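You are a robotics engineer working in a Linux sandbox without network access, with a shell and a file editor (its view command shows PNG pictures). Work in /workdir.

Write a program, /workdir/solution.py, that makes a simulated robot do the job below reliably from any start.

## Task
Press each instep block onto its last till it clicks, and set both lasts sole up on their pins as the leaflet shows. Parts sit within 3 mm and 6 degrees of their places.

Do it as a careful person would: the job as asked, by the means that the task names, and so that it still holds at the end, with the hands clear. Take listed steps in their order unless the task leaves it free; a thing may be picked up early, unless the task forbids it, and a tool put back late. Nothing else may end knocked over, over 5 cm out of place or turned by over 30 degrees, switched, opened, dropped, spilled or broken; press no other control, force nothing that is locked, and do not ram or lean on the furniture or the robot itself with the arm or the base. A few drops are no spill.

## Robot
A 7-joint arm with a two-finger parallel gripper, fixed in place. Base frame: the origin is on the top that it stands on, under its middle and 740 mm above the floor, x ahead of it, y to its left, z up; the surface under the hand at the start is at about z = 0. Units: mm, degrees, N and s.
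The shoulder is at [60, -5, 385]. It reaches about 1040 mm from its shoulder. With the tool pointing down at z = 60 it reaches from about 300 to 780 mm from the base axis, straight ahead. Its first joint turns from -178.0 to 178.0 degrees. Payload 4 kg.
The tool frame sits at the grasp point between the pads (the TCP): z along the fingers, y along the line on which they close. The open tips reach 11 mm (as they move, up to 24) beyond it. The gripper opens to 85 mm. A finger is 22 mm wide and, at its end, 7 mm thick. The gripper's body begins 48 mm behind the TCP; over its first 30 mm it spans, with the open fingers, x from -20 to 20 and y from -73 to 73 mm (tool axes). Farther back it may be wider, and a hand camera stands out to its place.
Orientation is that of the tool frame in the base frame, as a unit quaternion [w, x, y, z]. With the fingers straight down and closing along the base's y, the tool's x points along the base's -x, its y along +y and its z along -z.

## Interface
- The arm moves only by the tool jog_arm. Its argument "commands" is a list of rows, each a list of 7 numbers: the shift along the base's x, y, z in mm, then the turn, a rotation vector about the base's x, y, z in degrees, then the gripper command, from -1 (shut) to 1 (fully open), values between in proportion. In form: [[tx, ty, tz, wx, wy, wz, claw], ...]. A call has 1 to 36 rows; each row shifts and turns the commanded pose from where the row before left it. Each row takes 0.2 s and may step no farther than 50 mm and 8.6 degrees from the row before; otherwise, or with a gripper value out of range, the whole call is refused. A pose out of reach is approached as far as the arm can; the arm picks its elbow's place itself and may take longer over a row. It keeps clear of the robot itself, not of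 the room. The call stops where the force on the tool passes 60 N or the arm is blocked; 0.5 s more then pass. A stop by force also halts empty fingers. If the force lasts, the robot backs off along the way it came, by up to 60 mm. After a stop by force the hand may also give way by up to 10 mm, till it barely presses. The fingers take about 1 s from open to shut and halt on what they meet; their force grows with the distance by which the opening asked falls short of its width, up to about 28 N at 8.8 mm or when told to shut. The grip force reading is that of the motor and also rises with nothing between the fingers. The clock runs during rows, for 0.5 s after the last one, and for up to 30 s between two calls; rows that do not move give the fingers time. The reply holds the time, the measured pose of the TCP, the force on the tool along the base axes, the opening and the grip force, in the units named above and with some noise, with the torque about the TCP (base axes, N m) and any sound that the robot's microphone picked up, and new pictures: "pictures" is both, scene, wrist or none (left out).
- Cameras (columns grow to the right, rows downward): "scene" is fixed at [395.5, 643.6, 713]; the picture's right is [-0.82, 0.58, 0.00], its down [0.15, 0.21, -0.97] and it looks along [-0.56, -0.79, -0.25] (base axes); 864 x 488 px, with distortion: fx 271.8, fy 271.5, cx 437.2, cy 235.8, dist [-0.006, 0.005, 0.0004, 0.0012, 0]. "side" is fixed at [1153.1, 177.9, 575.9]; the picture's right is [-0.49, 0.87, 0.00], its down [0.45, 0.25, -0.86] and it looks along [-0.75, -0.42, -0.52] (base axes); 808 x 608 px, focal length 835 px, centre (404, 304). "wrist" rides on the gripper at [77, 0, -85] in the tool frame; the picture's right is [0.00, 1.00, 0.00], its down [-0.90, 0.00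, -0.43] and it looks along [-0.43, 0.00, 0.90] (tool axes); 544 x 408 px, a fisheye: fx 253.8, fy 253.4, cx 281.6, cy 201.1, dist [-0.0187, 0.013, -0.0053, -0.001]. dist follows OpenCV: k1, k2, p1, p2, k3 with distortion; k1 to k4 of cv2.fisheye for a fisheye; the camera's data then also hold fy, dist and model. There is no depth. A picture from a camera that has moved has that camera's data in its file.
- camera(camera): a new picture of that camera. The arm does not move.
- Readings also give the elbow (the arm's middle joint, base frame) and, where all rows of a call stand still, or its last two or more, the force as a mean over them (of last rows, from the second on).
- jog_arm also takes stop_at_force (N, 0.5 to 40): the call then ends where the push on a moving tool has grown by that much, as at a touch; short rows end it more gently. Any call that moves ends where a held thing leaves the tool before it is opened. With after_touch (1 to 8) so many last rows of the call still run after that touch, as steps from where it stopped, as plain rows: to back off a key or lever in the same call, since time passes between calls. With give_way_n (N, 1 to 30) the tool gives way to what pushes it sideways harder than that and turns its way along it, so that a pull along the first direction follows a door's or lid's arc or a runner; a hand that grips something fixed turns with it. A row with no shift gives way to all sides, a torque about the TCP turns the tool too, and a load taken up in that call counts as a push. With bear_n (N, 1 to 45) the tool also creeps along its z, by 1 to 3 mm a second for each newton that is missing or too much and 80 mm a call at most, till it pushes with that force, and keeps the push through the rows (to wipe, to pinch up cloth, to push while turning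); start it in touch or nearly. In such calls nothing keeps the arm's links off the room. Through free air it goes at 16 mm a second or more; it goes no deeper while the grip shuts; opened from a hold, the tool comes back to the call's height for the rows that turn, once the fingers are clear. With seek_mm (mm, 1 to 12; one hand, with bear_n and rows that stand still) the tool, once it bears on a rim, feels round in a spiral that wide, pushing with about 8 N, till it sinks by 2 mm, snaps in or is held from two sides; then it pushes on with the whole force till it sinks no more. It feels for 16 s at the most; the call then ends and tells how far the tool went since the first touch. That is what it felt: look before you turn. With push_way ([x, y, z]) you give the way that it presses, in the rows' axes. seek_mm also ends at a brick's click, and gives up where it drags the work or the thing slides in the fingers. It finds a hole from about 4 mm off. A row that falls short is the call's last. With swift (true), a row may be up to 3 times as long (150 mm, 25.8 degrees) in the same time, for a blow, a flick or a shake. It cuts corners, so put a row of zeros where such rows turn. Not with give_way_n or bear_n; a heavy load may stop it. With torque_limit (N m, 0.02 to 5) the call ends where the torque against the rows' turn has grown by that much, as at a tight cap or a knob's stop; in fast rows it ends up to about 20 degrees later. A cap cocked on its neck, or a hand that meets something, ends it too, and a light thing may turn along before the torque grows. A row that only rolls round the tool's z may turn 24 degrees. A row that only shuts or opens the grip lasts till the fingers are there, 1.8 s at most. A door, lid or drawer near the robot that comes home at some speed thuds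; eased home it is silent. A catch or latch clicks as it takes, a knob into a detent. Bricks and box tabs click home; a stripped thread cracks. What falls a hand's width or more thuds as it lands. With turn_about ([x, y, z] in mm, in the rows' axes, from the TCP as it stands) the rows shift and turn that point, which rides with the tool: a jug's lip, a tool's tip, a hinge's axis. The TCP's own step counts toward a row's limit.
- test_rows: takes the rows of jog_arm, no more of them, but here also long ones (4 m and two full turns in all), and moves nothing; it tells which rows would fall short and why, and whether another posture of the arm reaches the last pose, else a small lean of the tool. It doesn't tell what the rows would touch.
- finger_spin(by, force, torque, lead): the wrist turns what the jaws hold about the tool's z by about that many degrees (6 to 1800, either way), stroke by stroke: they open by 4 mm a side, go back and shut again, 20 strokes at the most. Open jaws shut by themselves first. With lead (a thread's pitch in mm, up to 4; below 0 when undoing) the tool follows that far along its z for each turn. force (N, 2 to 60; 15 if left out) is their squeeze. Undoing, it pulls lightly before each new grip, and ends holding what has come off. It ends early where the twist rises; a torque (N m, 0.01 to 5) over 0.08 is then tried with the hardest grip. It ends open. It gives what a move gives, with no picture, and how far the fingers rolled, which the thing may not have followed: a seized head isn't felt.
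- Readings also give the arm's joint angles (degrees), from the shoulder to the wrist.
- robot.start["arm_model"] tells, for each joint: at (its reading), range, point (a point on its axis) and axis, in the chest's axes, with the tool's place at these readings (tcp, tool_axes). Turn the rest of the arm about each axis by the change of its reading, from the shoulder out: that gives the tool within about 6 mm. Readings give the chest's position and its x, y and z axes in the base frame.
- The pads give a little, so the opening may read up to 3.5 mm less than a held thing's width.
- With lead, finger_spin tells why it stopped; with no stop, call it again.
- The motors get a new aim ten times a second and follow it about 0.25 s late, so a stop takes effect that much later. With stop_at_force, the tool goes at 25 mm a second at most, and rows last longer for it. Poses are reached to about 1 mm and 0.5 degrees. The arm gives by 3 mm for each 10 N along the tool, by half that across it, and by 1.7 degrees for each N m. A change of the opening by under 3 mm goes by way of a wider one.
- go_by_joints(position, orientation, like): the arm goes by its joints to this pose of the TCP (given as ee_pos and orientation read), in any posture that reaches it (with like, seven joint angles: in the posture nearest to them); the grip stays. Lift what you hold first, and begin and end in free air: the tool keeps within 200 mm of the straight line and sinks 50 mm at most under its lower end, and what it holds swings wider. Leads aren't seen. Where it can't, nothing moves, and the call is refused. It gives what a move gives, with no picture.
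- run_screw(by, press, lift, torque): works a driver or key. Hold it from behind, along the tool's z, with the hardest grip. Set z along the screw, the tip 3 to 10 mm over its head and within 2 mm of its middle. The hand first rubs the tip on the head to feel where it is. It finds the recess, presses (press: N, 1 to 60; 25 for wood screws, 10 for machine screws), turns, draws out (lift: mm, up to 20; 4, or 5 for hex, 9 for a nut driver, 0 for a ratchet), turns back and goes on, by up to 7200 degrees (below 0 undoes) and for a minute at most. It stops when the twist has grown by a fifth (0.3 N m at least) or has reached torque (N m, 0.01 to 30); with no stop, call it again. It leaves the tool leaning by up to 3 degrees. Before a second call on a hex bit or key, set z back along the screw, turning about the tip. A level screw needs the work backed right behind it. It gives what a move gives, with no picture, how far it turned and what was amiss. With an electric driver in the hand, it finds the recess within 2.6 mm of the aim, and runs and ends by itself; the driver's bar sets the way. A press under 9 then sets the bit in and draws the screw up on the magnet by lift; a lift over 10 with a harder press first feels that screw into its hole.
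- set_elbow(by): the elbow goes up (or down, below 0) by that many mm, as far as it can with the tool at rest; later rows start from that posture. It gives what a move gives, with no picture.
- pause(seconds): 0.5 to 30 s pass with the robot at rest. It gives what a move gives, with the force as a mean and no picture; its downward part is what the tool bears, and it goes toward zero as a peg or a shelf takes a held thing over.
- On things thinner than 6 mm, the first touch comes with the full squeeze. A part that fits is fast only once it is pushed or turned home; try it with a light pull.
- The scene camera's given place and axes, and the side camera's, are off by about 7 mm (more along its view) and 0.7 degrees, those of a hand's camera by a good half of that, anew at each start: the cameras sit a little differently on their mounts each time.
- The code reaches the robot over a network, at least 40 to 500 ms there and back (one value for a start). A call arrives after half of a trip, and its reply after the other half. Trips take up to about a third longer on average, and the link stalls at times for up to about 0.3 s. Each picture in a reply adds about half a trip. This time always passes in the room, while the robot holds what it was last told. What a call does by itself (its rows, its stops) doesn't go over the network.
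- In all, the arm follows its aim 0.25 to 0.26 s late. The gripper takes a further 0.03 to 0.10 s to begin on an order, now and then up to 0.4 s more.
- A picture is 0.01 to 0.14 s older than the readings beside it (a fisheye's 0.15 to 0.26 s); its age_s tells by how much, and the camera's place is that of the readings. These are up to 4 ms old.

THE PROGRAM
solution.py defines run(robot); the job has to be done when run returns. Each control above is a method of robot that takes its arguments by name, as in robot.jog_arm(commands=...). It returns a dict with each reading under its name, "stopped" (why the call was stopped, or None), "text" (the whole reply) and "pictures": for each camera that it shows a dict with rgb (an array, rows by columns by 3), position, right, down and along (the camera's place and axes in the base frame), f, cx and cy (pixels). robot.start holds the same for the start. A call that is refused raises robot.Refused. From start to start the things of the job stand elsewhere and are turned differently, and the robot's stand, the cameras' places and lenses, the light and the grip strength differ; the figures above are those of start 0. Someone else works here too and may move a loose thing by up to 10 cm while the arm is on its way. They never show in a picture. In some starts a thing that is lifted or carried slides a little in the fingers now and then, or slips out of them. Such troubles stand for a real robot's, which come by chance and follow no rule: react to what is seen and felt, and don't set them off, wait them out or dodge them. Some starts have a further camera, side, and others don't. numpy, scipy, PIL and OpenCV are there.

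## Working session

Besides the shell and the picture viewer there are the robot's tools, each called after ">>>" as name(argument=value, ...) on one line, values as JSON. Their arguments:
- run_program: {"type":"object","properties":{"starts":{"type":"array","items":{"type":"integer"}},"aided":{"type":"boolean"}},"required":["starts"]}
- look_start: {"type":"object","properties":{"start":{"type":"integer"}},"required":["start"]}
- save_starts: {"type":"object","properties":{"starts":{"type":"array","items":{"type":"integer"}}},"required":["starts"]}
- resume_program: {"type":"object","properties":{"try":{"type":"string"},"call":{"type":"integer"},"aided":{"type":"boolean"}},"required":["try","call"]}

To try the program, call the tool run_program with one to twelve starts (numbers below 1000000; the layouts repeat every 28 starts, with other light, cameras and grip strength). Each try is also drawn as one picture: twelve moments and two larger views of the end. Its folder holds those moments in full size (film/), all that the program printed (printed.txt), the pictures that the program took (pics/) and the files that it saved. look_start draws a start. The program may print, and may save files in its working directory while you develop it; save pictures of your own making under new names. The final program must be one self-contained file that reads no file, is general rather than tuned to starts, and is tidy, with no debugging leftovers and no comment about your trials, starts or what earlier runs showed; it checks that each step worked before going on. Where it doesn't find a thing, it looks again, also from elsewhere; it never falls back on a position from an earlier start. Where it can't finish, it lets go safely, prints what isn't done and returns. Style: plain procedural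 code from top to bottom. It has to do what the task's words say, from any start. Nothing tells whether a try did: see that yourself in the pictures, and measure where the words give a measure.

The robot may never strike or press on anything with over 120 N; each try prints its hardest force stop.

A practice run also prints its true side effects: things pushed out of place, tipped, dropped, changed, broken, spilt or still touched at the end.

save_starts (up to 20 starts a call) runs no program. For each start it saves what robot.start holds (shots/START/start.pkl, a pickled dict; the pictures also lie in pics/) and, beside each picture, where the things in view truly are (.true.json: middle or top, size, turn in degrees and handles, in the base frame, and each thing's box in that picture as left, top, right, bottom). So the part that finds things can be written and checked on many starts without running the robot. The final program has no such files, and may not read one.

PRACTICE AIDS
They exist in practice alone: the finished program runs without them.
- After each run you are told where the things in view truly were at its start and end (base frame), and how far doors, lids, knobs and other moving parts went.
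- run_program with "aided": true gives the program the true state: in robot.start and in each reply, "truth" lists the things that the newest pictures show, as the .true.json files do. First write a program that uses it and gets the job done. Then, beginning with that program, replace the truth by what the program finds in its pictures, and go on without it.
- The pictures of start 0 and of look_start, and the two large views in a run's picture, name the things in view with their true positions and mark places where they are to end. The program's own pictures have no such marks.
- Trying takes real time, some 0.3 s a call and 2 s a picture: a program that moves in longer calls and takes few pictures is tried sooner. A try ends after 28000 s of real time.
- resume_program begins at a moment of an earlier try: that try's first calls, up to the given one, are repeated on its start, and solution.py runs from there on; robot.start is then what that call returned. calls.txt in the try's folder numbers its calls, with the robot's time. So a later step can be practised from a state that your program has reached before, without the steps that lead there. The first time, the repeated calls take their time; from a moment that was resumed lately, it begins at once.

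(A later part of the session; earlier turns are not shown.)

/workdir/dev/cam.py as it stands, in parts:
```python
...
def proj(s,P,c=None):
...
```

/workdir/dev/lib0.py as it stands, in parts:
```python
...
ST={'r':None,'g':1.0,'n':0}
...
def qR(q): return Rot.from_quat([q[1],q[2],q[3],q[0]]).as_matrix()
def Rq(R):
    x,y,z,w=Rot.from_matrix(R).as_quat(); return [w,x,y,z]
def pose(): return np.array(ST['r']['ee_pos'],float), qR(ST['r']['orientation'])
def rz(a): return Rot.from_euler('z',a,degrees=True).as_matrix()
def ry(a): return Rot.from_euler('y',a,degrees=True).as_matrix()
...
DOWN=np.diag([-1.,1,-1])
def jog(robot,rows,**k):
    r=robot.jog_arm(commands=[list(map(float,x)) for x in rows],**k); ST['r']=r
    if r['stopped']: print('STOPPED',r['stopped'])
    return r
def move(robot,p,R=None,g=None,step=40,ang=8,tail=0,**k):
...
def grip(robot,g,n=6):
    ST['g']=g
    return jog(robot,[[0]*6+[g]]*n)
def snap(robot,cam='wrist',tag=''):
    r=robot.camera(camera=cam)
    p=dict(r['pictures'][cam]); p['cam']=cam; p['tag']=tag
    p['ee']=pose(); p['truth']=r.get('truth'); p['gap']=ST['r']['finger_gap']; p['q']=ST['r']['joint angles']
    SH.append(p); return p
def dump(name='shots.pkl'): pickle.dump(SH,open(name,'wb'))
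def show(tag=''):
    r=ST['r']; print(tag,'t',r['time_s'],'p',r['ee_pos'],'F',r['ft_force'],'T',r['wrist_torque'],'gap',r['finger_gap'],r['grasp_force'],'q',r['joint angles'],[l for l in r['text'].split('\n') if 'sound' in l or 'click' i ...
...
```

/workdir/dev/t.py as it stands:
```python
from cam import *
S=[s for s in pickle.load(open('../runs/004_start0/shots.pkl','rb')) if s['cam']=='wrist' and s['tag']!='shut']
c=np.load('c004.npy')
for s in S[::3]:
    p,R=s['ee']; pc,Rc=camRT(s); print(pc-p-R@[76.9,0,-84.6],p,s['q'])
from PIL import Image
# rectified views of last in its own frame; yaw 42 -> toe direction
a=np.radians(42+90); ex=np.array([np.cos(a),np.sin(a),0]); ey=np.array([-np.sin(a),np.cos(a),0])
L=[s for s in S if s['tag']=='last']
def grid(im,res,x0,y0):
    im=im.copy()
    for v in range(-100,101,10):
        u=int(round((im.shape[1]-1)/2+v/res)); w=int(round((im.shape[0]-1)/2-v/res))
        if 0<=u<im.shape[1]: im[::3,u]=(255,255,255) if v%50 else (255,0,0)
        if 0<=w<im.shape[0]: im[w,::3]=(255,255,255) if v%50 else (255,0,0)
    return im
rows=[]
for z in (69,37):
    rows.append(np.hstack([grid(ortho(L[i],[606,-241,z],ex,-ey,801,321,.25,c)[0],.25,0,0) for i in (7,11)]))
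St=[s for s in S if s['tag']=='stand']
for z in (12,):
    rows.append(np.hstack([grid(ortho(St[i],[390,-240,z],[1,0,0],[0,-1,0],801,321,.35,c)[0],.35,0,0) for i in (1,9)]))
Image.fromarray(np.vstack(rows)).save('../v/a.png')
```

```bash
cd /workdir; head -22 runs/005_start0/printed.txt | cut -c1-150; cat > dev/sheet.py <<'EOF'
import pickle,sys,numpy as np
from PIL import Image
sys.path.insert(0,'/workdir/dev')
from cam import proj
def sheet(S,out='/workdir/v/a.png',cols=4,size=400,half=None):
    W=Image.new('RGB',(size*cols,size*((len(S)+cols-1)//cols)))
    for i,s in enumerate(S):
        if s['cam']=='wrist': h=half or 150; u,v=282,235
        else:
            h=half or 110; u,v=proj(s,s['ee'][0])
        W.paste(Image.fromarray(s['rgb']).crop((int(u-h),int(v-h),int(u+h),int(v+h))).resize((size,size),Image.LANCZOS),(size*(i%cols),size*(i//cols)))
    W.save(out)
if __name__=='__main__':
    S=pickle.load(open(f'/workdir/runs/{sys.argv[1]}/shots.pkl','rb'))
    print([(i,s['cam'][0:2],s['tag']) for i,s in enumerate(S)])
    if len(sys.argv)>2 and sys.argv[2]!='all': S=[S[int(i)] for i in sys.argv[2].split(',')]
    sheet(S,half=int(sys.argv[3]) if len(sys.argv)>3 else None)
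EOF
python3 dev/sheet.py 005_start0 1,2,3,5,7,8,9,10 100
```

```text
 t 5.9 p [336.7, -359.3, 153.8] F [0.2, -1.0, 0.2] T [0.03, -0.03, 0.01] gap 70.5 0.1 q [-52.9, 38.7, -0.4, 103.9, 0.2, 37.4, 37.4] []
at block t 11.7 p [336.6, -357.4, 22.8] F [0.2, -0.1, 0.6] T [0.0, 0.02, 0.0] gap 70.5 0.1 q [-52.8, 54.7, -0.3, 105.3, 0.3, 19.8, 37.2] []
gripped t 14.6 p [336.6, -357.4, 22.8] F [0.8, -0.1, 0.3] T [-0.02, 0.02, 0.02] gap 48.0 27.4 q [-52.8, 54.7, -0.3, 105.3, 0.3, 19.8, 37.1] []
lifted t 17.2 p [335.5, -356.8, 152.5] F [0.9, 0.4, -0.6] T [0.02, 0.01, -0.01] gap 48.0 27.9 q [-52.8, 38.6, -0.6, 104.4, 0.7, 37.0, 37.0] []
over t 25.7 p [607.1, -242.9, 109.9] F [-0.8, 0.6, -0.3] T [0.01, -0.04, 0.03] gap 48.0 27.7 q [-0.6, 65.4, 51.4, 72.9, -51.7, 65.3, -171.9] []
over t 28.8 p [608.5, -243.2, 71.6] F [0.1, -0.5, -0.3] T [-0.03, -0.02, -0.01] gap 48.0 26.9 q [-1.3, 68.7, 49.5, 72.7, -53.6, 62.1, -171.2] []
down 0 t 30.2 p [608.6, -243.2, 71.7] F [0.5, 0.2, -0.4] T [-0.01, -0.02, 0.0] gap 48.0 27.7 q [-1.3, 68.7, 49.5, 72.7, -53.6, 62.1, -171.2] []
down 1 t 31.1 p [609.8, -243.0, 70.5] F [0.2, 0.8, -0.1] T [-0.05, 0.02, -0.03] gap 48.0 26.9 q [-1.0, 69.0, 49.7, 72.4, -53.4, 62.0, -171.7] []
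down 2 t 32.0 p [609.6, -243.1, 69.0] F [-0.7, 0.5, -0.9] T [0.03, -0.01, -0.01] gap 48.0 27.2 q [-1.0, 69.1, 49.7, 72.4, -53.4, 61.9, -171.7] []
down 3 t 32.8 p [609.7, -242.9, 67.9] F [0.7, 0.0, -0.6] T [-0.04, 0.0, 0.0] gap 48.0 27.2 q [-1.0, 69.2, 49.6, 72.5, -53.5, 61.8, -171.6] []
down 4 t 33.7 p [610.3, -241.9, 66.5] F [-0.9, 0.6, 0.4] T [0.01, 0.01, 0.03] gap 48.0 27.5 q [-0.9, 69.3, 49.6, 72.4, -53.5, 61.7, -171.7] []
down 5 t 34.6 p [610.9, -242.7, 65.4] F [0.3, 0.9, -0.1] T [0.03, 0.03, 0.01] gap 48.0 27.5 q [-1.1, 69.5, 49.5, 72.1, -53.5, 61.8, -171.8] []
down 6 t 35.5 p [611.0, -242.7, 65.4] F [-0.1, 1.2, 2.1] T [-0.01, 0.04, 0.03] gap 48.0 27.4 q [-1.1, 69.5, 49.5, 72.1, -53.6, 61.8, -171.8] []
down 7 t 36.4 p [611.0, -242.7, 65.3] F [1.1, -1.1, 3.1] T [0.04, 0.05, -0.02] gap 48.0 27.2 q [-1.1, 69.5, 49.5, 72.0, -53.5, 61.8, -171.8] []
down 8 t 37.2 p [611.0, -242.7, 65.2] F [-1.9, 0.3, 4.4] T [0.02, 0.05, 0.01] gap 48.0 27.7 q [-1.1, 69.6, 49.5, 72.0, -53.5, 61.8, -171.9] []
down 9 t 38.1 p [611.0, -242.7, 65.2] F [-1.8, 0.7, 6.0] T [0.02, 0.06, 0.01] gap 48.0 27.3 q [-1.1, 69.5, 49.5, 72.1, -53.5, 61.8, -171.8] []
down 10 t 39.0 p [611.0, -242.7, 65.2] F [-1.0, 0.6, 7.0] T [0.0, 0.0, 0.0] gap 48.0 27.4 q [-1.0, 69.5, 49.5, 72.3, -53.6, 61.5, -171.7] []
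down 11 t 39.9 p [611.0, -242.6, 65.1] F [-1.4, 0.5, 8.7] T [-0.03, 0.04, 0.05] gap 48.0 26.8 q [-1.0, 69.5, 49.5, 72.3, -53.6, 61.5, -171.7] []
down 12 t 40.7 p [611.0, -242.6, 65.1] F [-2.9, 1.9, 10.1] T [0.0, 0.04, 0.04] gap 48.0 27.7 q [-1.0, 69.5, 49.5, 72.4, -53.7, 61.4, -171.7] []
down 13 t 41.6 p [611.1, -242.6, 65.1] F [-3.2, 1.4, 12.0] T [-0.02, 0.04, 0.05] gap 48.0 27.8 q [-1.0, 69.4, 49.5, 72.4, -53.7, 61.4, -171.6] []
down 14 t 42.5 p [611.1, -242.6, 65.0] F [-4.0, 1.5, 14.7] T [-0.04, 0.06, 0.06] gap 48.0 27.4 q [-1.0, 69.4, 49.4, 72.5, -53.7, 61.3, -171.6] []
down 15 t 43.4 p [611.2, -242.6, 65.0] F [-3.5, 2.3, 15.8] T [-0.03, 0.04, 0.02] gap 48.0 26.8 q [-1.0, 69.4, 49.4, 72.5, -53.7, 61.2, -171.5] []
[(0, 'wr', 'yellow'), (1, 'wr', 'yellow'), (2, 'wr', 'yheld'), (3, 'si', 'yheld'), (4, 'wr', 'yheld'), (5, 'wr', 'yheld'), (6, 'si', 'yheld'), (7, 'wr', 'yheld'), (8, 'si', 'yheld'), (9, 'wr', 'yheld'), (10, 'si', 'yheld'), (11, 'wr', 'joined'), (12, 'si', 'joined')]
```

View /workdir/v/a.png

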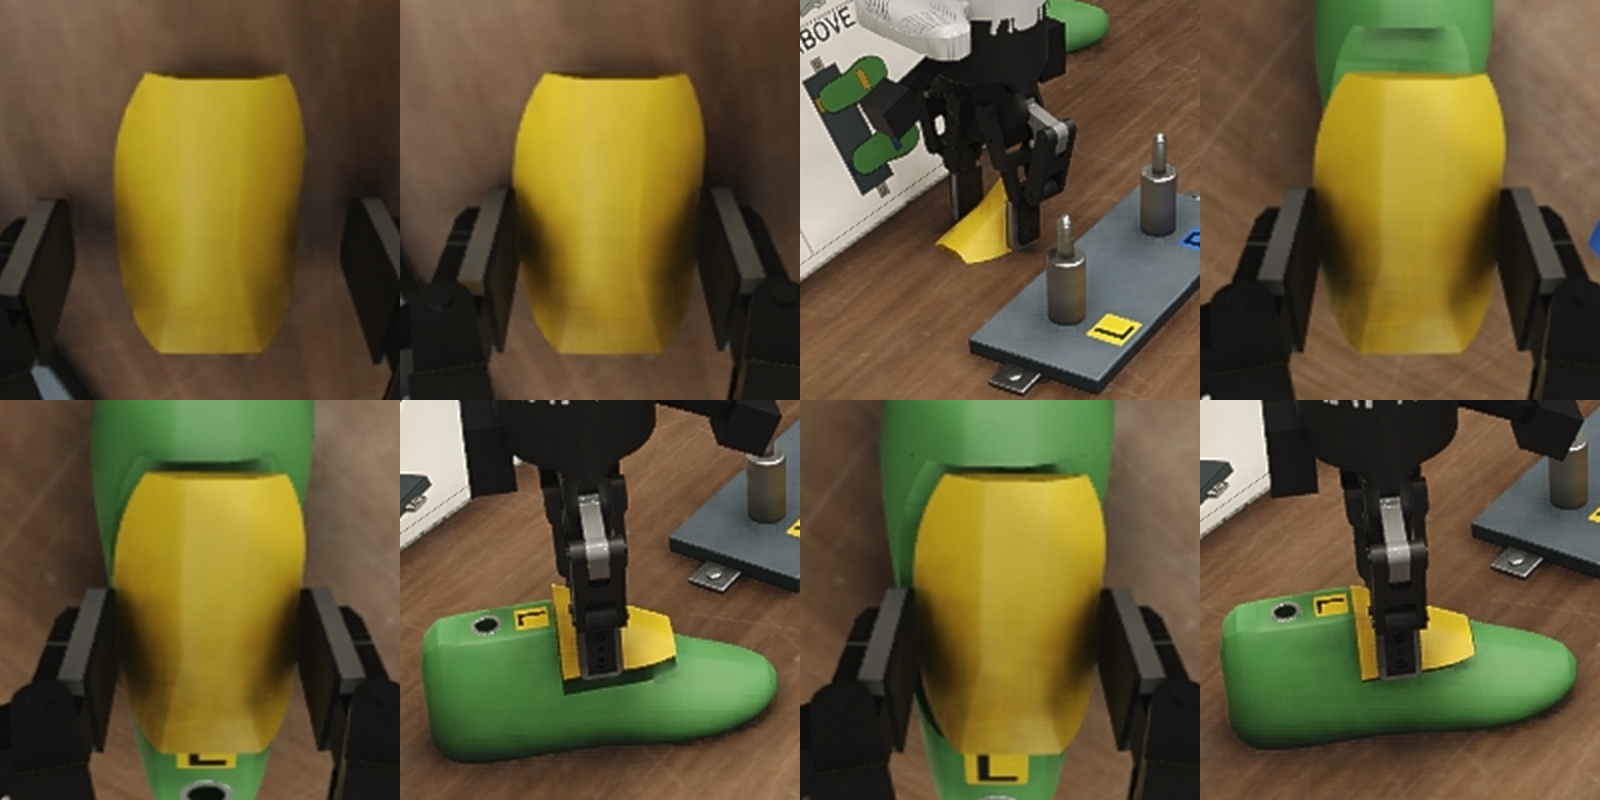

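```bash
cd /workdir; cat > dev/kin0.py <<'EOF'
SHO=np.array([60.,0,384.8]); L1,L2,L3=420.8,314.3,309.5
LO=np.array([-175,-126,-175,2,-175,-117,-175.]); HI=np.array([175,126,175,145,175,117,175.])
def Rax(a,i):
    a=np.radians(np.asarray(a,float)); c,s=np.cos(a),np.sin(a); M=np.zeros(a.shape+(3,3)); j,k=(i+1)%3,(i+2)%3
    M[...,i,i]=1; M[...,j,j]=c; M[...,k,k]=c; M[...,k,j]=s; M[...,j,k]=-s
    return M
R0=np.diag([-1.,-1,1])
def fk(q):
    q=np.asarray(q,float)
    A=Rax(q[...,0],2)@Rax(q[...,1],1); E=SHO+L1*A[...,2]
    B=A@Rax(-q[...,2],2)@Rax(q[...,3],1); W=E+L2*B[...,2]
    C=B@Rax(-q[...,4],2)@Rax(q[...,5],1)@Rax(-q[...,6],2)@R0
    return E,W,W+L3*C[...,2],C
def ik_all(p,R,sw=np.arange(-80,81,5.)):
    W=p-L3*R[:,2]; v=W-SHO; d=np.linalg.norm(v)
    if d>L1+L2-1 or d<150: return np.zeros((0,7)),np.zeros(0)
    v=v/d; a=(L1*L1-L2*L2+d*d)/(2*d); h=np.sqrt(L1*L1-a*a)
    u=np.array([0,0,1.])-v*v[2]; u/=np.linalg.norm(u); w=np.cross(v,u)
    s=np.radians(sw)[:,None]; E=a*v+h*(u*np.cos(s)+w*np.sin(s))
    q=np.zeros((len(sw),7)); q[:,0]=np.degrees(np.arctan2(E[:,1],E[:,0])); q[:,1]=np.degrees(np.arccos(E[:,2]/L1))
    A=Rax(q[:,0],2)@Rax(q[:,1],1); f=np.einsum('nji,nj->ni',A,(v*d-E)/L2)
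    q[:,2]=-np.degrees(np.arctan2(f[:,1],f[:,0])); q[:,3]=np.degrees(np.arccos(np.clip(f[:,2],-1,1)))
    B=A@Rax(-q[:,2],2)@Rax(q[:,3],1); M=B.transpose(0,2,1)@R@R0.T
    q[:,4]=-np.degrees(np.arctan2(M[:,1,2],M[:,0,2])); q[:,5]=np.degrees(np.arccos(np.clip(M[:,2,2],-1,1)))
    q[:,6]=-np.degrees(np.arctan2(M[:,2,1],-M[:,2,0]))
    q2=q.copy(); q2[:,4]+=180; q2[:,5]*=-1; q2[:,6]+=180
    q=(np.r_[q,q2]+180)%360-180
    return q,np.r_[sw,sw]
def ik(p,R,near=None):
    q,sw=ik_all(np.array(p,float),R)
    if not len(q): return None
    m=np.minimum(q-LO,HI-q)
    c=(np.maximum(0,40-m)**2).sum(1)+.2*sw**2+1e6*(m.min(1)<2)
    if near is not None: c+=.02*((q-near)**2).sum(1)
    return q[c.argmin()]
def gj(robot,p,R,near=True):
    q=ik(p,R,np.array(ST['r']['joint angles']) if near else None)
    r=robot.go_by_joints(position=list(map(float,p)),orientation=list(map(float,Rq(R))),like=list(map(float,q)))
    ST['r']=r; print('gj',q,r['joint angles'],r['stopped'],np.array(r['ee_pos'])-p); return r
EOF
cat dev/lib0.py dev/kin0.py > dev/t.py; cat >> dev/t.py <<'EOF'
for s in range(0,28,4):
    d=pickle.load(open(f'/workdir/shots/{s}/start.pkl','rb'))
    E,W,P,C=fk(d['joint angles']); print(P-d['ee_pos'],E-d['elbow'],np.degrees(Rot.from_matrix(C@qR(d['orientation']).T).as_rotvec()),ik(np.array(d['ee_pos']),qR(d['orientation'])),d['joint angles'])
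EOF
python3 dev/t.py
```

```text
[-7.79  1.66  4.58] [-5.99  3.55  1.64] [-0.01 -0.02 -0.07] [   5.     30.8    44.46   78.32  -21.4    79.4  -140.75] [4.4, 29.0, 42.5, 79.4, -19.5, 79.0, -141.9]
[-3.21  0.13  0.99] [1.18 8.57 1.72] [-0.04 -0.02 -0.07] [ -28.53   18.98   13.53  106.3    -5.31   55.32 -135.63] [-28.3, 18.6, 14.1, 106.7, -5.4, 55.3, -135.3]
[10.63  0.57 -8.42] [ 9.21  6.01 -6.89] [-0.03  0.07 -0.02] [ -30.29   40.18  -62.46   84.87 -143.94  -76.68  -34.84] [-30.5, 43.9, -66.0, 83.4, 40.3, 78.6, 142.7]
[-9.11  0.81  5.75] [-8.15  6.39  0.83] [-0.   -0.04  0.03] [  15.68   33.51   51.49   81.57  -26.34   77.33 -143.18] [16.1, 31.8, 51.2, 82.8, -25.0, 77.1, -143.6]
[ 3.45  0.29 -0.86] [2.22 7.41 1.67] [ 0.09 -0.07 -0.04] [ 25.25  27.66 -18.68  77.5    8.81  76.25 135.97] [27.3, 27.7, -15.0, 77.1, 7.1, 76.0, 137.6]
[-8.8   0.56  5.11] [-9.2   6.66  3.12] [-0.02 -0.09  0.04] [  18.77   32.68   51.92   79.33  -25.55   80.13 -147.03] [18.1, 30.3, 49.2, 80.6, -22.9, 79.3, -148.6]
[-4.48  1.1   2.27] [ 0.14  7.58 -0.66] [-0.01  0.   -0.14] [ -24.52   27.35   18.78   76.97   -8.64   77.   -136.5 ] [-22.7, 27.0, 21.9, 77.6, -9.9, 77.2, -135.3]
```

```bash
cd /workdir; cat > dev/e3.py <<'EOF'
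def fine(robot,p,R):
    move(robot,p,R,tail=2)
    p0,R0=pose()
    if np.linalg.norm(p0-p)>.5: move(robot,p,R,tail=2)
def run(robot):
    ST['r']=robot.start
    B=np.array([346,-360,0.]); ab=-15; L=np.array([606,-241,0.]); al=132
    gj(robot,np.array([500,-200,250.]),rz(150)@DOWN)
    for d in ([0,0,-1],[0,0,-1],[0,0,-1],[1,0,0],[1,0,0],[-1,0,0],[-1,0,0],[0,.5,0],[0,.5,0],[0,.5,0],[0,0,0],[0,0,0],[20,0,0],[0,0,0],[-20,0,0],[0,0,0]):
        p0=pose()[0]; jog(robot,[d+[0,0,0,1]]); print(d,pose()[0]-p0,ST['r']['time_s'])
    Rb=rz(ab)@DOWN
    pb=B+rz(ab)@[-10,0,22.5]
    gj(robot,pb+[0,0,150],Rb)
    move(robot,pb+[0,0,25],Rb,g=.65); show()
    fine(robot,pb,Rb); show('at block'); snap(robot,'wrist','yellow')
    grip(robot,-1); show('gripped'); snap(robot,'wrist','yheld')
    move(robot,pb+[0,0,150],Rb,tail=3); show('lifted'); snap(robot,'wrist','yheld')
    Rl=rz(al)@DOWN
    pl=L+rz(al)@[7-10+.5,0,22.5+37]
    gj(robot,pl+[0,0,100],Rl)
    move(robot,pl+[0,0,50],Rl,tail=2); show('over'); snap(robot,'wrist','yheld')
    fine(robot,pl+[0,0,12],Rl); show(f'over {pl}'); snap(robot,'wrist','yheld'); snap(robot,'side','yheld')
    r=jog(robot,[[0,0,-2,0,0,0,-1]]*10,stop_at_force=4); show('touch')
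    for i in range(10):
        r=jog(robot,[[0,0,-2,0,0,0,-1]]); show(f'down {i}')
        if 'click' in r['text']: print(r['text'],r.keys()); break
        if abs(r['ft_force'][2])>35: break
    snap(robot,'wrist','yheld'); snap(robot,'side','yheld')
    grip(robot,.7); show('open')
    move(robot,pl+[0,0,90],Rl,g=1,tail=2); p=snap(robot,'wrist','joined'); snap(robot,'side','joined'); print(p['truth'])
    dump()
EOF
cat dev/lib0.py dev/kin0.py dev/e3.py > solution.py
```

```text
(no output)
```

>>> run_program(starts=[0], aided=true)

```text
start 0: the program ran to its end; ended at 65 s after 49 calls; force stops 0; side effects: none; picture: runs/006_start0/film.png
truly, at the start (base frame, mm): left last middle [606.0, -241.0, 34.0], turned 42.0 degrees; right last middle [76.0, -513.0, 34.0], turned 45.0 degrees; yellow instep block middle [346.0, -360.0, 16.0], turned -105.0 degrees; blue instep block middle [747.0, -210.0, 16.0], turned -176.0 degrees
truly, at the end (base frame, mm): left last middle [609.0, -240.0, 34.0], turned 42.0 degrees; right last middle [76.0, -513.0, 34.0], turned 45.0 degrees; yellow instep block middle [603.0, -235.0, 53.0], turned 42.0 degrees; blue instep block middle [747.0, -210.0, 16.0], turned -176.0 degrees; last leaflet middle [431.0, -528.0, 133.0], turned 179.0 degrees; sealed talc tin middle [755.0, -595.0, 60.0], turned -168.0 degrees
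, -0.11, 0.01] gap 47.9 27.4 q [-26.4, 61.5, -4.9, 71.8, 6.1, 46.7, -28.2] []
down 0 t 51.2 p [608.3, -242.5, 60.3] F [-0.2, -0.2, 0.8] T [-0.02, 0.01, 0.03] gap 47.9 27.2 q [-26.4, 61.7, -4.9, 71.8, 6.1, 46.5, -28.2] []
down 1 t 52.1 p [608.6, -242.6, 59.2] F [-0.5, 0.0, 2.3] T [-0.11, -0.05, 0.01] gap 47.9 27.8 q [-26.3, 62.1, -4.9, 71.1, 6.0, 47.2, -28.2] []
down 2 t 53.0 p [608.6, -242.5, 59.3] F [-1.1, -0.7, 5.3] T [-0.06, 0.02, 0.02] gap 47.9 28.0 q [-26.2, 62.0, -4.8, 71.2, 6.1, 47.1, -28.3] []
down 3 t 53.9 p [608.6, -242.5, 59.3] F [-1.4, 0.8, 8.8] T [-0.1, 0.03, -0.01] gap 47.9 27.3 q [-26.2, 62.0, -4.8, 71.2, 6.1, 47.1, -28.3] []
down 4 t 54.7 p [608.6, -242.5, 59.3] F [-3.1, 1.4, 11.8] T [-0.08, 0.09, 0.03] gap 47.9 27.1 q [-26.2, 62.0, -4.8, 71.2, 6.0, 47.1, -28.3] []
down 5 t 55.6 p [608.6, -242.5, 59.3] F [-5.0, 2.3, 14.4] T [-0.08, 0.08, 0.0] gap 47.9 27.3 q [-26.2, 62.0, -4.7, 71.2, 6.0, 47.1, -28.3] []
down 6 t 56.5 p [608.9, -242.6, 59.3] F [-6.2, 3.1, 19.2] T [-0.1, 0.13, -0.02] gap 47.9 27.7 q [-26.2, 62.0, -4.7, 71.2, 6.0, 47.0, -28.3] []
down 7 t 57.4 p [610.1, -243.4, 59.3] F [-6.2, 2.8, 21.6] T [-0.11, 0.11, -0.02] gap 47.9 27.5 q [-26.1, 62.1, -4.7, 71.0, 6.0, 47.1, -28.4] []
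down 8 t 58.2 p [610.5, -243.5, 59.3] F [-7.6, 3.5, 24.6] T [-0.08, 0.11, -0.04] gap 47.9 27.7 q [-26.1, 62.1, -4.6, 71.0, 6.0, 46.9, -28.4] []
down 9 t 59.1 p [610.6, -243.5, 59.2] F [-8.6, 2.8, 26.8] T [-0.09, 0.01, -0.02] gap 47.9 27.6 q [-25.9, 62.0, -4.5, 71.2, 6.1, 46.6, -28.6] []
open t 62.5 p [610.2, -243.3, 59.3] F [0.2, -0.1, -0.6] T [0.0, 0.0, -0.02] gap 72.5 0.1 q [-25.9, 61.9, -4.4, 71.4, 6.0, 46.5, -28.5] []
[{'name': 'left last', 'centre': [609.0, -240.0, 34.0], 'size': [68.0, 181.0, 69.0], 'yaw': 42.0, 'tilt': 0, 'foot_top_z': [0.0, 69.0]}, {'name': 'right last', 'centre': [76.0, -513.0, 34.0], 'size': [68.0, 181.0, 69.0], 'yaw': 45.0, 'tilt': 0, 'foot_top_z': [0.0, 69.0]}, {'name': 'yellow instep block', 'centre': [603.0, -235.0, 53.0], 'size': [50.0, 57.0, 32.0], 'yaw': 42.0, 'tilt': 0, 'foot_top_z': [37.0, 69.0]}, {'name': 'blue instep block', 'centre': [747.0, -210.0, 16.0], 'size': [50.0, 57.0, 32.0], 'yaw': -176.0, 'tilt': 0, 'foot_top_z': [0.0, 32.0]}, {'name': 'last leaflet', 'centre': [431.0, -528.0, 133.0], 'size': [420.0, 193.0, 265.0], 'yaw': 179.0, 'tilt': 0, 'foot_top_z': [0.0, 265.0]}, {'name': 'sealed talc tin', 'centre': [755.0, -595.0, 60.0], 'size': [66.0, 66.0, 120.0], 'yaw': -168.0, 'tilt': 0, 'foot_top_z': [0.0, 120.0]}]
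```

```bash
cd /workdir; d=$(ls -d runs/*/ | tail -1); head -42 $d/printed.txt | cut -c1-170; tail -3 $d/calls.txt | cut -c1-200
```

```text
gj [-24.44  32.47   0.    92.54   0.    54.99  -5.56] [-24.3, 32.4, 0.6, 92.6, -0.4, 55.0, -5.0] None [-0.4  0.  -0.1]
[0, 0, -1] [ 0.7 -0.4 -1.5] 8.6
[0, 0, -1] [-0.1  0.1  0.2] 9.5
[0, 0, -1] [ 0.2 -0.2 -1.3] 10.4
[1, 0, 0] [ 0.7  0.9 -0.1] 11.3
[1, 0, 0] [ 1.3 -1.  -0.9] 12.2
[-1, 0, 0] [-1.1  0.6  1.1] 13.0
[-1, 0, 0] [-0.9  0.7 -0.5] 13.9
[0, 0.5, 0] [ 0.1 -0.1  0.2] 14.8
[0, 0.5, 0] [ 0.   0.2 -1.1] 15.7
[0, 0.5, 0] [-0.6  0.5  0. ] 16.5
[0, 0, 0] [ 0.  -0.1  0. ] 17.4
[0, 0, 0] [0. 0. 0.] 18.3
[20, 0, 0] [20.2  0.7  0.9] 19.1
[0, 0, 0] [-0.3  0.  -0.3] 20.0
[-20, 0, 0] [-20.4  -0.7  -0.5] 20.9
[0, 0, 0] [0.4 0.1 0.1] 21.8
gj [ -41.4    37.42   16.22  103.62  -14.98   41.05 -129.18] [-41.0, 36.9, 17.1, 104.3, -15.7, 41.0, -128.2] None [-0.24  0.21 -0.3 ]
 t 30.4 p [335.9, -357.6, 47.3] F [0.6, -0.5, 0.2] T [0.02, 0.01, 0.0] gap 70.5 0.0 q [-45.3, 51.8, 10.9, 106.0, -21.4, 24.2, -123.2] []
at block t 31.7 p [336.2, -357.0, 22.3] F [-0.5, 0.3, 0.6] T [-0.03, -0.03, -0.02] gap 70.5 0.1 q [-45.5, 55.1, 10.2, 105.2, -22.6, 21.9, -122.9] []
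gripped t 34.9 p [336.3, -357.1, 22.6] F [-0.3, -0.4, 0.1] T [0.02, -0.02, -0.01] gap 47.9 27.8 q [-45.5, 55.0, 10.2, 105.2, -22.6, 21.9, -122.9] []
lifted t 37.2 p [335.6, -356.8, 174.0] F [0.2, -0.7, -0.9] T [0.0, -0.02, 0.01] gap 47.9 27.3 q [-41.0, 36.7, 17.0, 104.3, -15.5, 41.2, -128.3] []
gj [-26.97  52.9   -6.21  70.07   5.88  57.33 -27.97] [-27.0, 53.2, -6.2, 69.7, 6.0, 57.6, -28.0] None [ 0.43  0.46 -0.2 ]
over t 44.9 p [606.2, -243.5, 109.4] F [0.4, 0.4, -0.2] T [-0.01, 0.02, 0.02] gap 47.9 27.6 q [-26.9, 57.1, -5.6, 71.7, 6.1, 51.5, -28.1] []
over [ 607.67 -242.86   59.5 ] t 47.7 p [608.0, -242.8, 71.7] F [0.1, 0.1, -0.5] T [-0.01, 0.0, -0.04] gap 47.9 27.4 q [-26.5, 60.6, -5.1, 71.8, 6.1, 47.6, -28.2] []
STOPPED stopped in row 7: the force on the tool changed by as much as was asked; the commanded pose now lies on the row's line, as far along as the tool got
touch t 50.4 p [608.1, -242.5, 61.9] F [0.2, -0.8, -1.1] T [-0.15, -0.11, 0.01] gap 47.9 27.4 q [-26.4, 61.5, -4.9, 71.8, 6.1, 46.7, -28.2] []
down 0 t 51.2 p [608.3, -242.5, 60.3] F [-0.2, -0.2, 0.8] T [-0.02, 0.01, 0.03] gap 47.9 27.2 q [-26.4, 61.7, -4.9, 71.8, 6.1, 46.5, -28.2] []
down 1 t 52.1 p [608.6, -242.6, 59.2] F [-0.5, 0.0, 2.3] T [-0.11, -0.05, 0.01] gap 47.9 27.8 q [-26.3, 62.1, -4.9, 71.1, 6.0, 47.2, -28.2] []
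down 2 t 53.0 p [608.6, -242.5, 59.3] F [-1.1, -0.7, 5.3] T [-0.06, 0.02, 0.02] gap 47.9 28.0 q [-26.2, 62.0, -4.8, 71.2, 6.1, 47.1, -28.3] []
down 3 t 53.9 p [608.6, -242.5, 59.3] F [-1.4, 0.8, 8.8] T [-0.1, 0.03, -0.01] gap 47.9 27.3 q [-26.2, 62.0, -4.8, 71.2, 6.1, 47.1, -28.3] []
down 4 t 54.7 p [608.6, -242.5, 59.3] F [-3.1, 1.4, 11.8] T [-0.08, 0.09, 0.03] gap 47.9 27.1 q [-26.2, 62.0, -4.8, 71.2, 6.0, 47.1, -28.3] []
down 5 t 55.6 p [608.6, -242.5, 59.3] F [-5.0, 2.3, 14.4] T [-0.08, 0.08, 0.0] gap 47.9 27.3 q [-26.2, 62.0, -4.7, 71.2, 6.0, 47.1, -28.3] []
down 6 t 56.5 p [608.9, -242.6, 59.3] F [-6.2, 3.1, 19.2] T [-0.1, 0.13, -0.02] gap 47.9 27.7 q [-26.2, 62.0, -4.7, 71.2, 6.0, 47.0, -28.3] []
down 7 t 57.4 p [610.1, -243.4, 59.3] F [-6.2, 2.8, 21.6] T [-0.11, 0.11, -0.02] gap 47.9 27.5 q [-26.1, 62.1, -4.7, 71.0, 6.0, 47.1, -28.4] []
down 8 t 58.2 p [610.5, -243.5, 59.3] F [-7.6, 3.5, 24.6] T [-0.08, 0.11, -0.04] gap 47.9 27.7 q [-26.1, 62.1, -4.6, 71.0, 6.0, 46.9, -28.4] []
down 9 t 59.1 p [610.6, -243.5, 59.2] F [-8.6, 2.8, 26.8] T [-0.09, 0.01, -0.02] gap 47.9 27.6 q [-25.9, 62.0, -4.5, 71.2, 6.1, 46.6, -28.6] []
open t 62.5 p [610.2, -243.3, 59.3] F [0.2, -0.1, -0.6] T [0.0, 0.0, -0.02] gap 72.5 0.1 q [-25.9, 61.9, -4.4, 71.4, 6.0, 46.5, -28.5] []
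[{'name': 'left last', 'centre': [609.0, -240.0, 34.0], 'size': [68.0, 181.0, 69.0], 'yaw': 42.0, 'tilt': 0, 'foot_top_z': [0.0, 69.0]}, {'name': 'right last', 'centre': 
47 64.2 s jog_arm
48 64.4 s camera
49 64.6 s camera
```

```bash
cd /workdir; sed -n 30,49p runs/006_start0/calls.txt | tr '\n' ';'; cat > dev/e4.py <<'EOF'
def brief(r): print('   ',[l for l in r['text'].split('\n') if l.split(':')[0] not in ('time_s','ee_pos','orientation','ft_force','wrist_torque','finger_gap','grasp_force','joint angles','elbow','chest position','chest axes',"joints allow a turn about the tool's z of")])
def run(robot):
    ST['r']=robot.start; ST['g']=-1
    for i in range(7):
        r=jog(robot,[[-.4,.2,-2.5,0,0,0,-1]]); show(f'down {i}'); brief(r)
        if abs(r['ft_force'][2])>52: break
    r=jog(robot,[[0,0,5,0,0,0,-1]]*14+[[0,0,0,0,0,0,-1]]*4); show('up'); brief(r)
    p=snap(robot,'side','lift'); print(p['truth'][0],p['truth'][2])
    dump()
EOF
cat dev/lib0.py dev/kin0.py dev/e4.py > solution.py
```

```text
30 47.7 s jog_arm;31 47.9 s camera;32 48.1 s camera;33 50.4 s jog_arm;34 51.2 s jog_arm;35 52.1 s jog_arm;36 53.0 s jog_arm;37 53.9 s jog_arm;38 54.7 s jog_arm;39 55.6 s jog_arm;40 56.5 s jog_arm;41 57.4 s jog_arm;42 58.2 s jog_arm;43 59.1 s jog_arm;44 59.3 s camera;45 59.5 s camera;46 62.5 s jog_arm;47 64.2 s jog_arm;48 64.4 s camera;49 64.6 s camera;
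```

>>> resume_program(try="006_start0", call=43, aided=true)

```text
start 0: the program ran to its end; ended at 69 s after 9 calls; force stops 0; side effects: last left block is still touched; picture: runs/007_start0/film.png
truly, at the start (base frame, mm): left last middle [606.0, -241.0, 34.0], turned 42.0 degrees; right last middle [76.0, -513.0, 34.0], turned 45.0 degrees; yellow instep block middle [346.0, -360.0, 16.0], turned -105.0 degrees; blue instep block middle [747.0, -210.0, 16.0], turned -176.0 degrees
truly, at the end (base frame, mm): left last middle [604.0, -240.0, 34.0], turned 41.0 degrees; right last middle [76.0, -513.0, 34.0], turned 45.0 degrees; yellow instep block middle [599.0, -230.0, 98.0], turned 41.0 degrees; blue instep block middle [747.0, -210.0, 16.0], turned -176.0 degrees; last leaflet middle [431.0, -528.0, 133.0], turned 179.0 degrees; sealed talc tin middle [755.0, -595.0, 60.0], turned -168.0 degrees
down 0 t 58.8 p [612.6, -243.4, 64.5] F [-9.2, 4.7, 34.2] T [-0.18, 0.07, 0.06] gap 47.9 27.1 q [-25.9, 61.5, -4.6, 71.3, 6.4, 46.7, -28.8] []
    []
down 1 t 59.7 p [613.2, -243.4, 64.2] F [-9.9, 4.4, 38.8] T [-0.23, 0.07, 0.01] gap 47.9 28.3 q [-25.7, 61.5, -4.4, 71.4, 6.5, 46.4, -29.1] []
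    []
down 2 t 60.6 p [613.4, -243.3, 64.1] F [-10.0, 5.6, 41.3] T [-0.24, 0.04, 0.01] gap 48.2 26.8 q [-25.7, 61.4, -4.4, 71.7, 6.4, 46.1, -29.1] []
    []
down 3 t 62.0 p [613.6, -243.7, 61.3] F [-6.8, 3.0, 38.5] T [-0.21, 0.0, 0.05] gap 49.3 27.1 q [-25.7, 61.5, -4.3, 72.3, 6.5, 44.9, -29.1] []
    []
down 4 t 62.9 p [614.0, -244.5, 57.0] F [-2.6, 0.5, 34.4] T [-0.2, 0.81, 0.04] gap 49.2 27.0 q [-25.2, 62.4, -3.9, 70.8, 6.6, 46.4, -29.5] []
    []
down 5 t 63.8 p [613.9, -244.6, 57.1] F [-4.7, 1.9, 39.6] T [-0.38, 0.62, 0.05] gap 49.2 26.8 q [-25.2, 62.4, -3.8, 70.8, 6.6, 46.4, -29.5] []
    []
down 6 t 64.6 p [613.9, -244.5, 57.0] F [-4.2, 1.5, 41.0] T [-0.4, 0.75, 0.05] gap 49.2 26.7 q [-25.0, 62.4, -3.7, 70.9, 6.6, 46.3, -29.6] []
    []
up t 68.9 p [605.7, -240.5, 97.7] F [-0.8, -0.5, 0.2] T [0.01, -0.01, 0.01] gap 49.2 25.8 q [-26.2, 58.0, -4.7, 72.1, 5.5, 50.2, -28.2] []
    ['mean force: [-0.1, 0.24, -0.27]']
{'name': 'left last', 'centre': [604.0, -240.0, 34.0], 'size': [68.0, 181.0, 69.0], 'yaw': 41.0, 'tilt': 0, 'foot_top_z': [0.0, 69.0]} {'name': 'yellow instep block', 'centre': [599.0, -230.0, 98.0], 'size': [50.0, 57.0, 32.0], 'yaw': 41.0, 'tilt': 7, 'foot_top_z': [79.0, 118.0]}
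```

```bash
cd /workdir; python3 - <<'EOF'
s=open('dev/lib0.py').read()
s=s.replace("[l for l in r['text'].split('\\n') if 'sound' in l or 'click' in l])","extra(r))")
s=s.replace("    if r['stopped']: print('STOPPED',r['stopped'])\n","    if extra(r): print('   >>',extra(r))\n")
s=s.replace("'q',r['joint angles'],extra(r))","'q',np.round(r['joint angles']).astype(int))")
s+='''
def extra(r): return [l for l in r['text'].split('\\n') if l.split(':')[0] not in ('time_s','ee_pos','orientation','ft_force','wrist_torque','finger_gap','grasp_force','joint angles','elbow','chest position','chest axes',"joints allow a turn about the tool's z of",'mean force')]
def fine(robot,p,R):
    move(robot,p,R,tail=2)
    p0,R0=pose()
    if np.linalg.norm(p0-p)>.8: move(robot,p,R,tail=2)
def tr(p,*names): print('   TRUTH',[(t['name'][:6],t['centre'],t['yaw'],t['tilt'],t['foot_top_z']) for t in p['truth'] if t['name'].split()[0] in names])
'''
open('dev/lib0.py','w').write(s)
EOF
cat > dev/e3.py <<'EOF'
def run(robot):
    ST['r']=robot.start
    B=np.array([346,-360,0.]); ab=-15; L=np.array([606,-241,0.]); al=132
    Rb=rz(ab)@DOWN
    pb=B+rz(ab)@[-8,0,22.5]
    gj(robot,pb+[0,0,250],Rb)
    move(robot,pb+[0,0,25],Rb,g=.65); show()
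    fine(robot,pb,Rb); show('at block'); snap(robot,'wrist','yellow')
    grip(robot,-1); show('gripped'); snap(robot,'wrist','yheld')
    move(robot,pb+[0,0,150],Rb,tail=3); show('lifted'); snap(robot,'wrist','yheld')
    Rl=rz(al)@DOWN
    pl=L+rz(al)@[7.7-8+.5,1.5,22.5+37]
    gj(robot,pl+[0,0,100],Rl)
    move(robot,pl+[0,0,50],Rl,tail=2); show('over'); snap(robot,'wrist','yheld')
    fine(robot,pl+[0,0,12],Rl); show(f'over {pl}'); snap(robot,'wrist','yheld'); snap(robot,'side','yheld')
    r=jog(robot,[[0,0,-2,0,0,0,-1]]*10,stop_at_force=4); show('touch')
    r=jog(robot,[[0,0,0,0,0,0,-1]]*5,bear_n=10,seek_mm=3); show('seek'); tr(snap(robot,'wrist','yheld'),'left','yellow')
    for f in (20,30,45):
        r=jog(robot,[[0,0,0,0,0,0,-1]]*8,bear_n=f); show(f'bear {f}')
    snap(robot,'wrist','yheld'); tr(snap(robot,'side','yheld'),'left','yellow')
    r=jog(robot,[[0,0,5,0,0,0,-1]]*10+[[0,0,0,0,0,0,-1]]*4); show('up')
    tr(snap(robot,'side','lift'),'left','yellow')
    dump()
EOF
cat dev/lib0.py dev/kin0.py dev/e3.py > solution.py
cat > dev/out.sh <<'EOF'
cd /workdir; d=$(ls -d runs/*/ | tail -1); echo $d; head -${1:-60} $d/printed.txt | cut -c1-${2:-220}
EOF
```

```text
(no output)
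```

>>> run_program(starts=[0], aided=true)

```text
start 0: the program ran to its end; ended at 56 s after 26 calls; force stops 0; side effects: last left block is still touched; picture: runs/008_start0/film.png
truly, at the start (base frame, mm): left last middle [606.0, -241.0, 34.0], turned 42.0 degrees; right last middle [76.0, -513.0, 34.0], turned 45.0 degrees; yellow instep block middle [346.0, -360.0, 16.0], turned -105.0 degrees; blue instep block middle [747.0, -210.0, 16.0], turned -176.0 degrees
truly, at the end (base frame, mm): left last middle [606.0, -242.0, 34.0], turned 42.0 degrees; right last middle [76.0, -513.0, 34.0], turned 45.0 degrees; yellow instep block middle [601.0, -238.0, 73.0], turned 42.0 degrees; blue instep block middle [747.0, -210.0, 16.0], turned -176.0 degrees; last leaflet middle [431.0, -528.0, 133.0], turned 179.0 degrees; sealed talc tin middle [755.0, -595.0, 60.0], turned -168.0 degrees
gj [ -38.83   28.43   19.54   96.82  -10.99   56.64 -132.74] [-39.2, 28.0, 19.2, 97.1, -10.6, 56.9, -132.8] None [ 0.03  0.03 -0.1 ]
 t 4.9 p [336.0, -358.2, 44.0] F [0.1, 0.2, 0.2] T [0.01, -0.03, 0.01] gap 70.5 0.1 q [ -46   52   10  106  -20   24 -124]
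at block t 7.4 p [338.7, -357.4, 23.3] F [0.2, -0.4, -0.5] T [0.04, 0.01, 0.02] gap 70.5 0.1 q [ -46   55    9  105  -22   21 -124]
gripped t 10.6 p [338.7, -357.5, 23.3] F [0.8, 0.7, 0.3] T [0.02, -0.02, -0.02] gap 48.0 28.1 q [ -46   55    9  105  -22   21 -124]
lifted t 12.9 p [337.7, -357.0, 170.2] F [-0.4, -1.6, -0.1] T [0.0, 0.02, -0.01] gap 48.0 27.7 q [ -41   37   16  104  -15   41 -129]
gj [-27.05  52.53  -6.24  70.92   5.92  56.86 -28.  ] [-27.2, 52.7, -6.3, 70.8, 5.9, 56.8, -27.8] None [ 0.05  0.06 -0.1 ]
over t 20.6 p [604.6, -241.6, 110.3] F [0.0, -0.1, -0.7] T [0.04, 0.02, -0.01] gap 48.0 27.4 q [-27  57  -6  72   6  51 -28]
over [ 604.75 -241.86   59.5 ] t 23.4 p [604.7, -242.1, 70.6] F [-0.6, 1.3, -0.4] T [0.01, 0.02, 0.02] gap 48.0 27.4 q [-26  60  -5  72   6  48 -28]
   >> ['heard: snap', "stopped in row 8: the force on the tool changed by as much as was asked; the commanded pose now lies on the row's line, as far along as the tool got"]
touch t 26.3 p [604.8, -244.1, 59.8] F [-0.2, 0.0, 0.6] T [0.07, -0.13, 0.06] gap 47.8 27.4 q [-26  62  -5  72   6  46 -28]
   >> ['the tool went since the first touch: [3.2, 1.3, 0.2]']
seek t 43.6 p [608.5, -243.3, 59.9] F [-1.2, 3.1, 7.2] T [-0.04, -0.05, 0.05] gap 47.8 27.1 q [-26  62  -4  71   5  47 -27]
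   TRUTH [('left l', [609.0, -242.0, 34.0], 43.0, 0, [0.0, 69.0]), ('yellow', [603.0, -237.0, 53.0], 42.0, 0, [37.0, 69.0])]
bear 20 t 46.1 p [608.6, -243.4, 59.9] F [-5.5, 4.0, 19.1] T [-0.08, -0.01, 0.01] gap 47.8 26.6 q [-26  62  -4  72   5  47 -28]
bear 30 t 48.4 p [610.0, -244.1, 59.8] F [-6.7, 4.3, 28.0] T [-0.1, -0.01, -0.01] gap 47.8 26.7 q [-26  62  -3  72   5  46 -28]
bear 45 t 51.2 p [612.9, -246.4, 56.7] F [-10.8, 4.4, 43.9] T [-0.17, -0.04, 0.03] gap 49.0 27.9 q [-25  62  -3  71   5  46 -28]
   TRUTH [('left l', [613.0, -244.0, 34.0], 42.0, 0, [0.0, 69.0]), ('yellow', [608.0, -240.0, 53.0], 42.0, 0, [37.0, 69.0])]
   >> ['heard: pop']
up t 55.2 p [606.7, -244.0, 77.6] F [0.0, -0.1, -0.4] T [-0.04, 0.02, 0.03] gap 49.0 27.0 q [-26  60  -3  72   4  48 -27]
   TRUTH [('left l', [606.0, -242.0, 34.0], 42.0, 0, [0.0, 69.0]), ('yellow', [601.0, -238.0, 73.0], 42.0, 0, [57.0, 89.0])]
```

```bash
cd /workdir; cat > dev/e5.py <<'EOF'
def weigh(robot,tag):
    r=robot.pause(seconds=1.5); ST['r']=r; show(tag); print('    mean',r.get('mean force'))
def run(robot):
    ST['r']=robot.start
    B=np.array([346,-360,0.]); ab=-15; L=np.array([606,-241,0.]); al=132
    Rb=rz(ab)@DOWN
    pb=B+rz(ab)@[-8,0,22.5]
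    gj(robot,pb+[0,0,250],Rb)
    move(robot,pb+[0,0,25],Rb,g=.65)
    fine(robot,pb,Rb)
    grip(robot,-1); show('gripped')
    move(robot,pb+[0,0,150],Rb,tail=3); weigh(robot,'block')
    Rl=rz(al)@DOWN
    pl=L+rz(al)@[7.7-8+.5,1.,22.5+37]
    gj(robot,pl+[0,0,100],Rl)
    move(robot,pl+[0,0,50],Rl,tail=2)
    fine(robot,pl+[0,0,12],Rl)
    r=jog(robot,[[0,0,-2,0,0,0,-1]]*12,stop_at_force=10); show('touch')
    grip(robot,.6)
    move(robot,pl+[0,0,90],Rl,g=1,tail=2); p=snap(robot,'wrist','joined'); tr(p,'left','yellow')
    t=[t for t in p['truth'] if t['name']=='left last'][0]
    L=np.array(t['centre'][:2]+[0]); al=t['yaw']+90
    for X in (-35,):
        pg=L+rz(al)@[X,0,28]
        move(robot,pg+[0,0,80],Rl); fine(robot,pg,Rl); weigh(robot,'free'); grip(robot,-1); show('gripped')
        move(robot,pg+[0,0,100],Rl,step=10,tail=2); weigh(robot,'lifted'); tr(snap(robot,'side','l'),'left'); snap(robot,'wrist','l')
        weigh(robot,'lifted'); tr(snap(robot,'side','l'),'left')
    dump()
EOF
cat dev/lib0.py dev/kin0.py dev/e5.py > solution.py
```

```text
(no output)
```

>>> run_program(starts=[0], aided=true)

```text
start 0: the program ran to its end; ended at 47 s after 25 calls; force stops 0; side effects: last left is still touched; picture: runs/009_start0/film.png
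truly, at the start (base frame, mm): left last middle [606.0, -241.0, 34.0], turned 42.0 degrees; right last middle [76.0, -513.0, 34.0], turned 45.0 degrees; yellow instep block middle [346.0, -360.0, 16.0], turned -105.0 degrees; blue instep block middle [747.0, -210.0, 16.0], turned -176.0 degrees
truly, at the end (base frame, mm): left last middle [605.0, -242.0, 135.0], turned 43.0 degrees; right last middle [76.0, -513.0, 34.0], turned 45.0 degrees; yellow instep block middle [600.0, -238.0, 153.0], turned 42.0 degrees; blue instep block middle [747.0, -210.0, 16.0], turned -176.0 degrees; last leaflet middle [431.0, -528.0, 133.0], turned 179.0 degrees; sealed talc tin middle [755.0, -595.0, 60.0], turned -168.0 degrees
gj [ -38.83   28.43   19.54   96.82  -10.99   56.64 -132.74] [-39.3, 27.8, 19.1, 97.4, -10.7, 56.4, -132.7] None [-0.17 -0.37 -0.1 ]
gripped t 10.1 p [338.9, -358.1, 23.4] F [0.7, -0.8, -0.3] T [0.05, 0.03, 0.01] gap 47.6 27.2 q [ -46   55    9  105  -21   21 -124]
block t 14.3 p [337.4, -355.8, 170.0] F [0.7, 0.2, -0.4] T [0.01, 0.0, 0.02] gap 47.6 27.5 q [ -41   37   17  104  -16   41 -129]
    mean [0.13, -0.06, -0.29]
gj [-27.    52.55  -6.24  70.86   5.91  56.89 -28.04] [-27.3, 52.8, -6.5, 70.7, 6.0, 56.8, -28.1] None [-0.22  0.32 -0.7 ]
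   >> ['heard: snap', "stopped in row 10: the force on the tool changed by as much as was asked; the commanded pose now lies on the row's line, as far along as the tool got"]
touch t 27.2 p [604.4, -243.0, 59.9] F [-1.3, 0.0, 0.1] T [-0.08, 0.05, 0.0] gap 47.6 27.5 q [-27  61  -5  73   6  46 -28]
   TRUTH [('left l', [605.0, -242.0, 34.0], 43.0, 0, [0.0, 69.0]), ('yellow', [600.0, -237.0, 53.0], 42.0, 0, [37.0, 69.0])]
free t 36.1 p [628.6, -267.5, 27.9] F [0.1, -0.1, 0.1] T [0.01, -0.03, -0.03] gap 85.1 0.0 q [-27  68  -4  63   5  49 -26]
    mean [0.11, 0.06, -0.11]
gripped t 38.6 p [628.5, -267.6, 28.1] F [0.8, 0.2, 0.0] T [-0.05, -0.07, 0.03] gap 55.5 27.4 q [-27  68  -4  63   5  49 -26]
lifted t 43.9 p [628.6, -268.1, 128.2] F [0.7, 0.3, -3.4] T [-0.04, -0.04, 0.01] gap 55.5 27.9 q [-28  59  -5  62   5  59 -26]
    mean [-0.05, 0.09, -2.84]
   TRUTH [('left l', [605.0, -242.0, 135.0], 43.0, 0, [100.0, 170.0])]
lifted t 46.6 p [628.6, -268.1, 128.2] F [0.1, 0.3, -2.6] T [-0.05, -0.03, 0.01] gap 55.2 27.4 q [-28  59  -5  62   5  59 -26]
    mean [0.21, 0.1, -3.18]
   TRUTH [('left l', [605.0, -242.0, 135.0], 43.0, 0, [100.0, 170.0])]
```

```bash
cd /workdir; sed -n 9,20p runs/009_start0/calls.txt | tr '\n' ';'; cat > dev/e6.py <<'EOF'
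def weigh(robot,tag):
    r=robot.pause(seconds=1.); ST['r']=r; show(tag); print('    mean',r.get('mean force'))
def G(theta,camside):
    d=np.array([np.sin(np.radians(theta)),0,-np.cos(np.radians(theta))]); y=np.array([0,camside,0.])
    return np.c_[np.cross(y,d),y,d]
def run(robot):
    ST['r']=robot.start
    p=snap(robot,'wrist','joined'); tr(p,'left','yellow')
    t=[t for t in p['truth'] if t['name']=='left last'][0]
    L=np.array(t['centre'][:2]+[0]); al=t['yaw']+90
    Ro=rz(al); g=G(-38,1); gp=np.array([-20,0,27.])
    R=Ro@g; pg=L+Ro@gp
    gj(robot,pg-R[:,2]*100,R); fine(robot,pg,R); show('at'); snap(robot,'side','l'); grip(robot,-1); show('gripped'); snap(robot,'wrist','l')
    move(robot,pg+[0,0,110],R,step=15,tail=2); weigh(robot,'lifted'); tr(snap(robot,'side','l'),'left')
    Rh=rz(-90)@ry(-90); H=np.array([560,-40,90.5])
    R=Rh@g; ph=H+Rh@gp
    print(R[:,2],ph)
    if R[1,2]>0: Rh=rz(90)@ry(-90); R=Rh@g; ph=H+Rh@gp
    gj(robot,ph+[0,0,70],R); weigh(robot,'turned'); tr(snap(robot,'side','l'),'left');snap(robot,'wrist','l')
    move(robot,ph+[0,0,10],R,tail=2)
    jog(robot,[[0,0,-1.5,0,0,0,-1]]*14,stop_at_force=4); weigh(robot,'down'); tr(snap(robot,'side','l'),'left')
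    grip(robot,1); weigh(robot,'open'); tr(snap(robot,'side','l'),'left')
    move(robot,pose()[0]-R[:,2]*110,R,tail=2); snap(robot,'wrist','heel'); weigh(robot,'away'); tr(snap(robot,'side','l'),'left')
    dump()
EOF
cat dev/lib0.py dev/kin0.py dev/e6.py > solution.py
```

```text
9 22.0 s jog_arm;10 23.3 s jog_arm;11 24.5 s jog_arm;12 27.2 s jog_arm;13 29.5 s jog_arm;14 31.1 s jog_arm;15 31.3 s camera;16 32.5 s jog_arm;17 34.0 s jog_arm;18 36.1 s pause;19 38.6 s jog_arm;20 41.7 s jog_arm;
```

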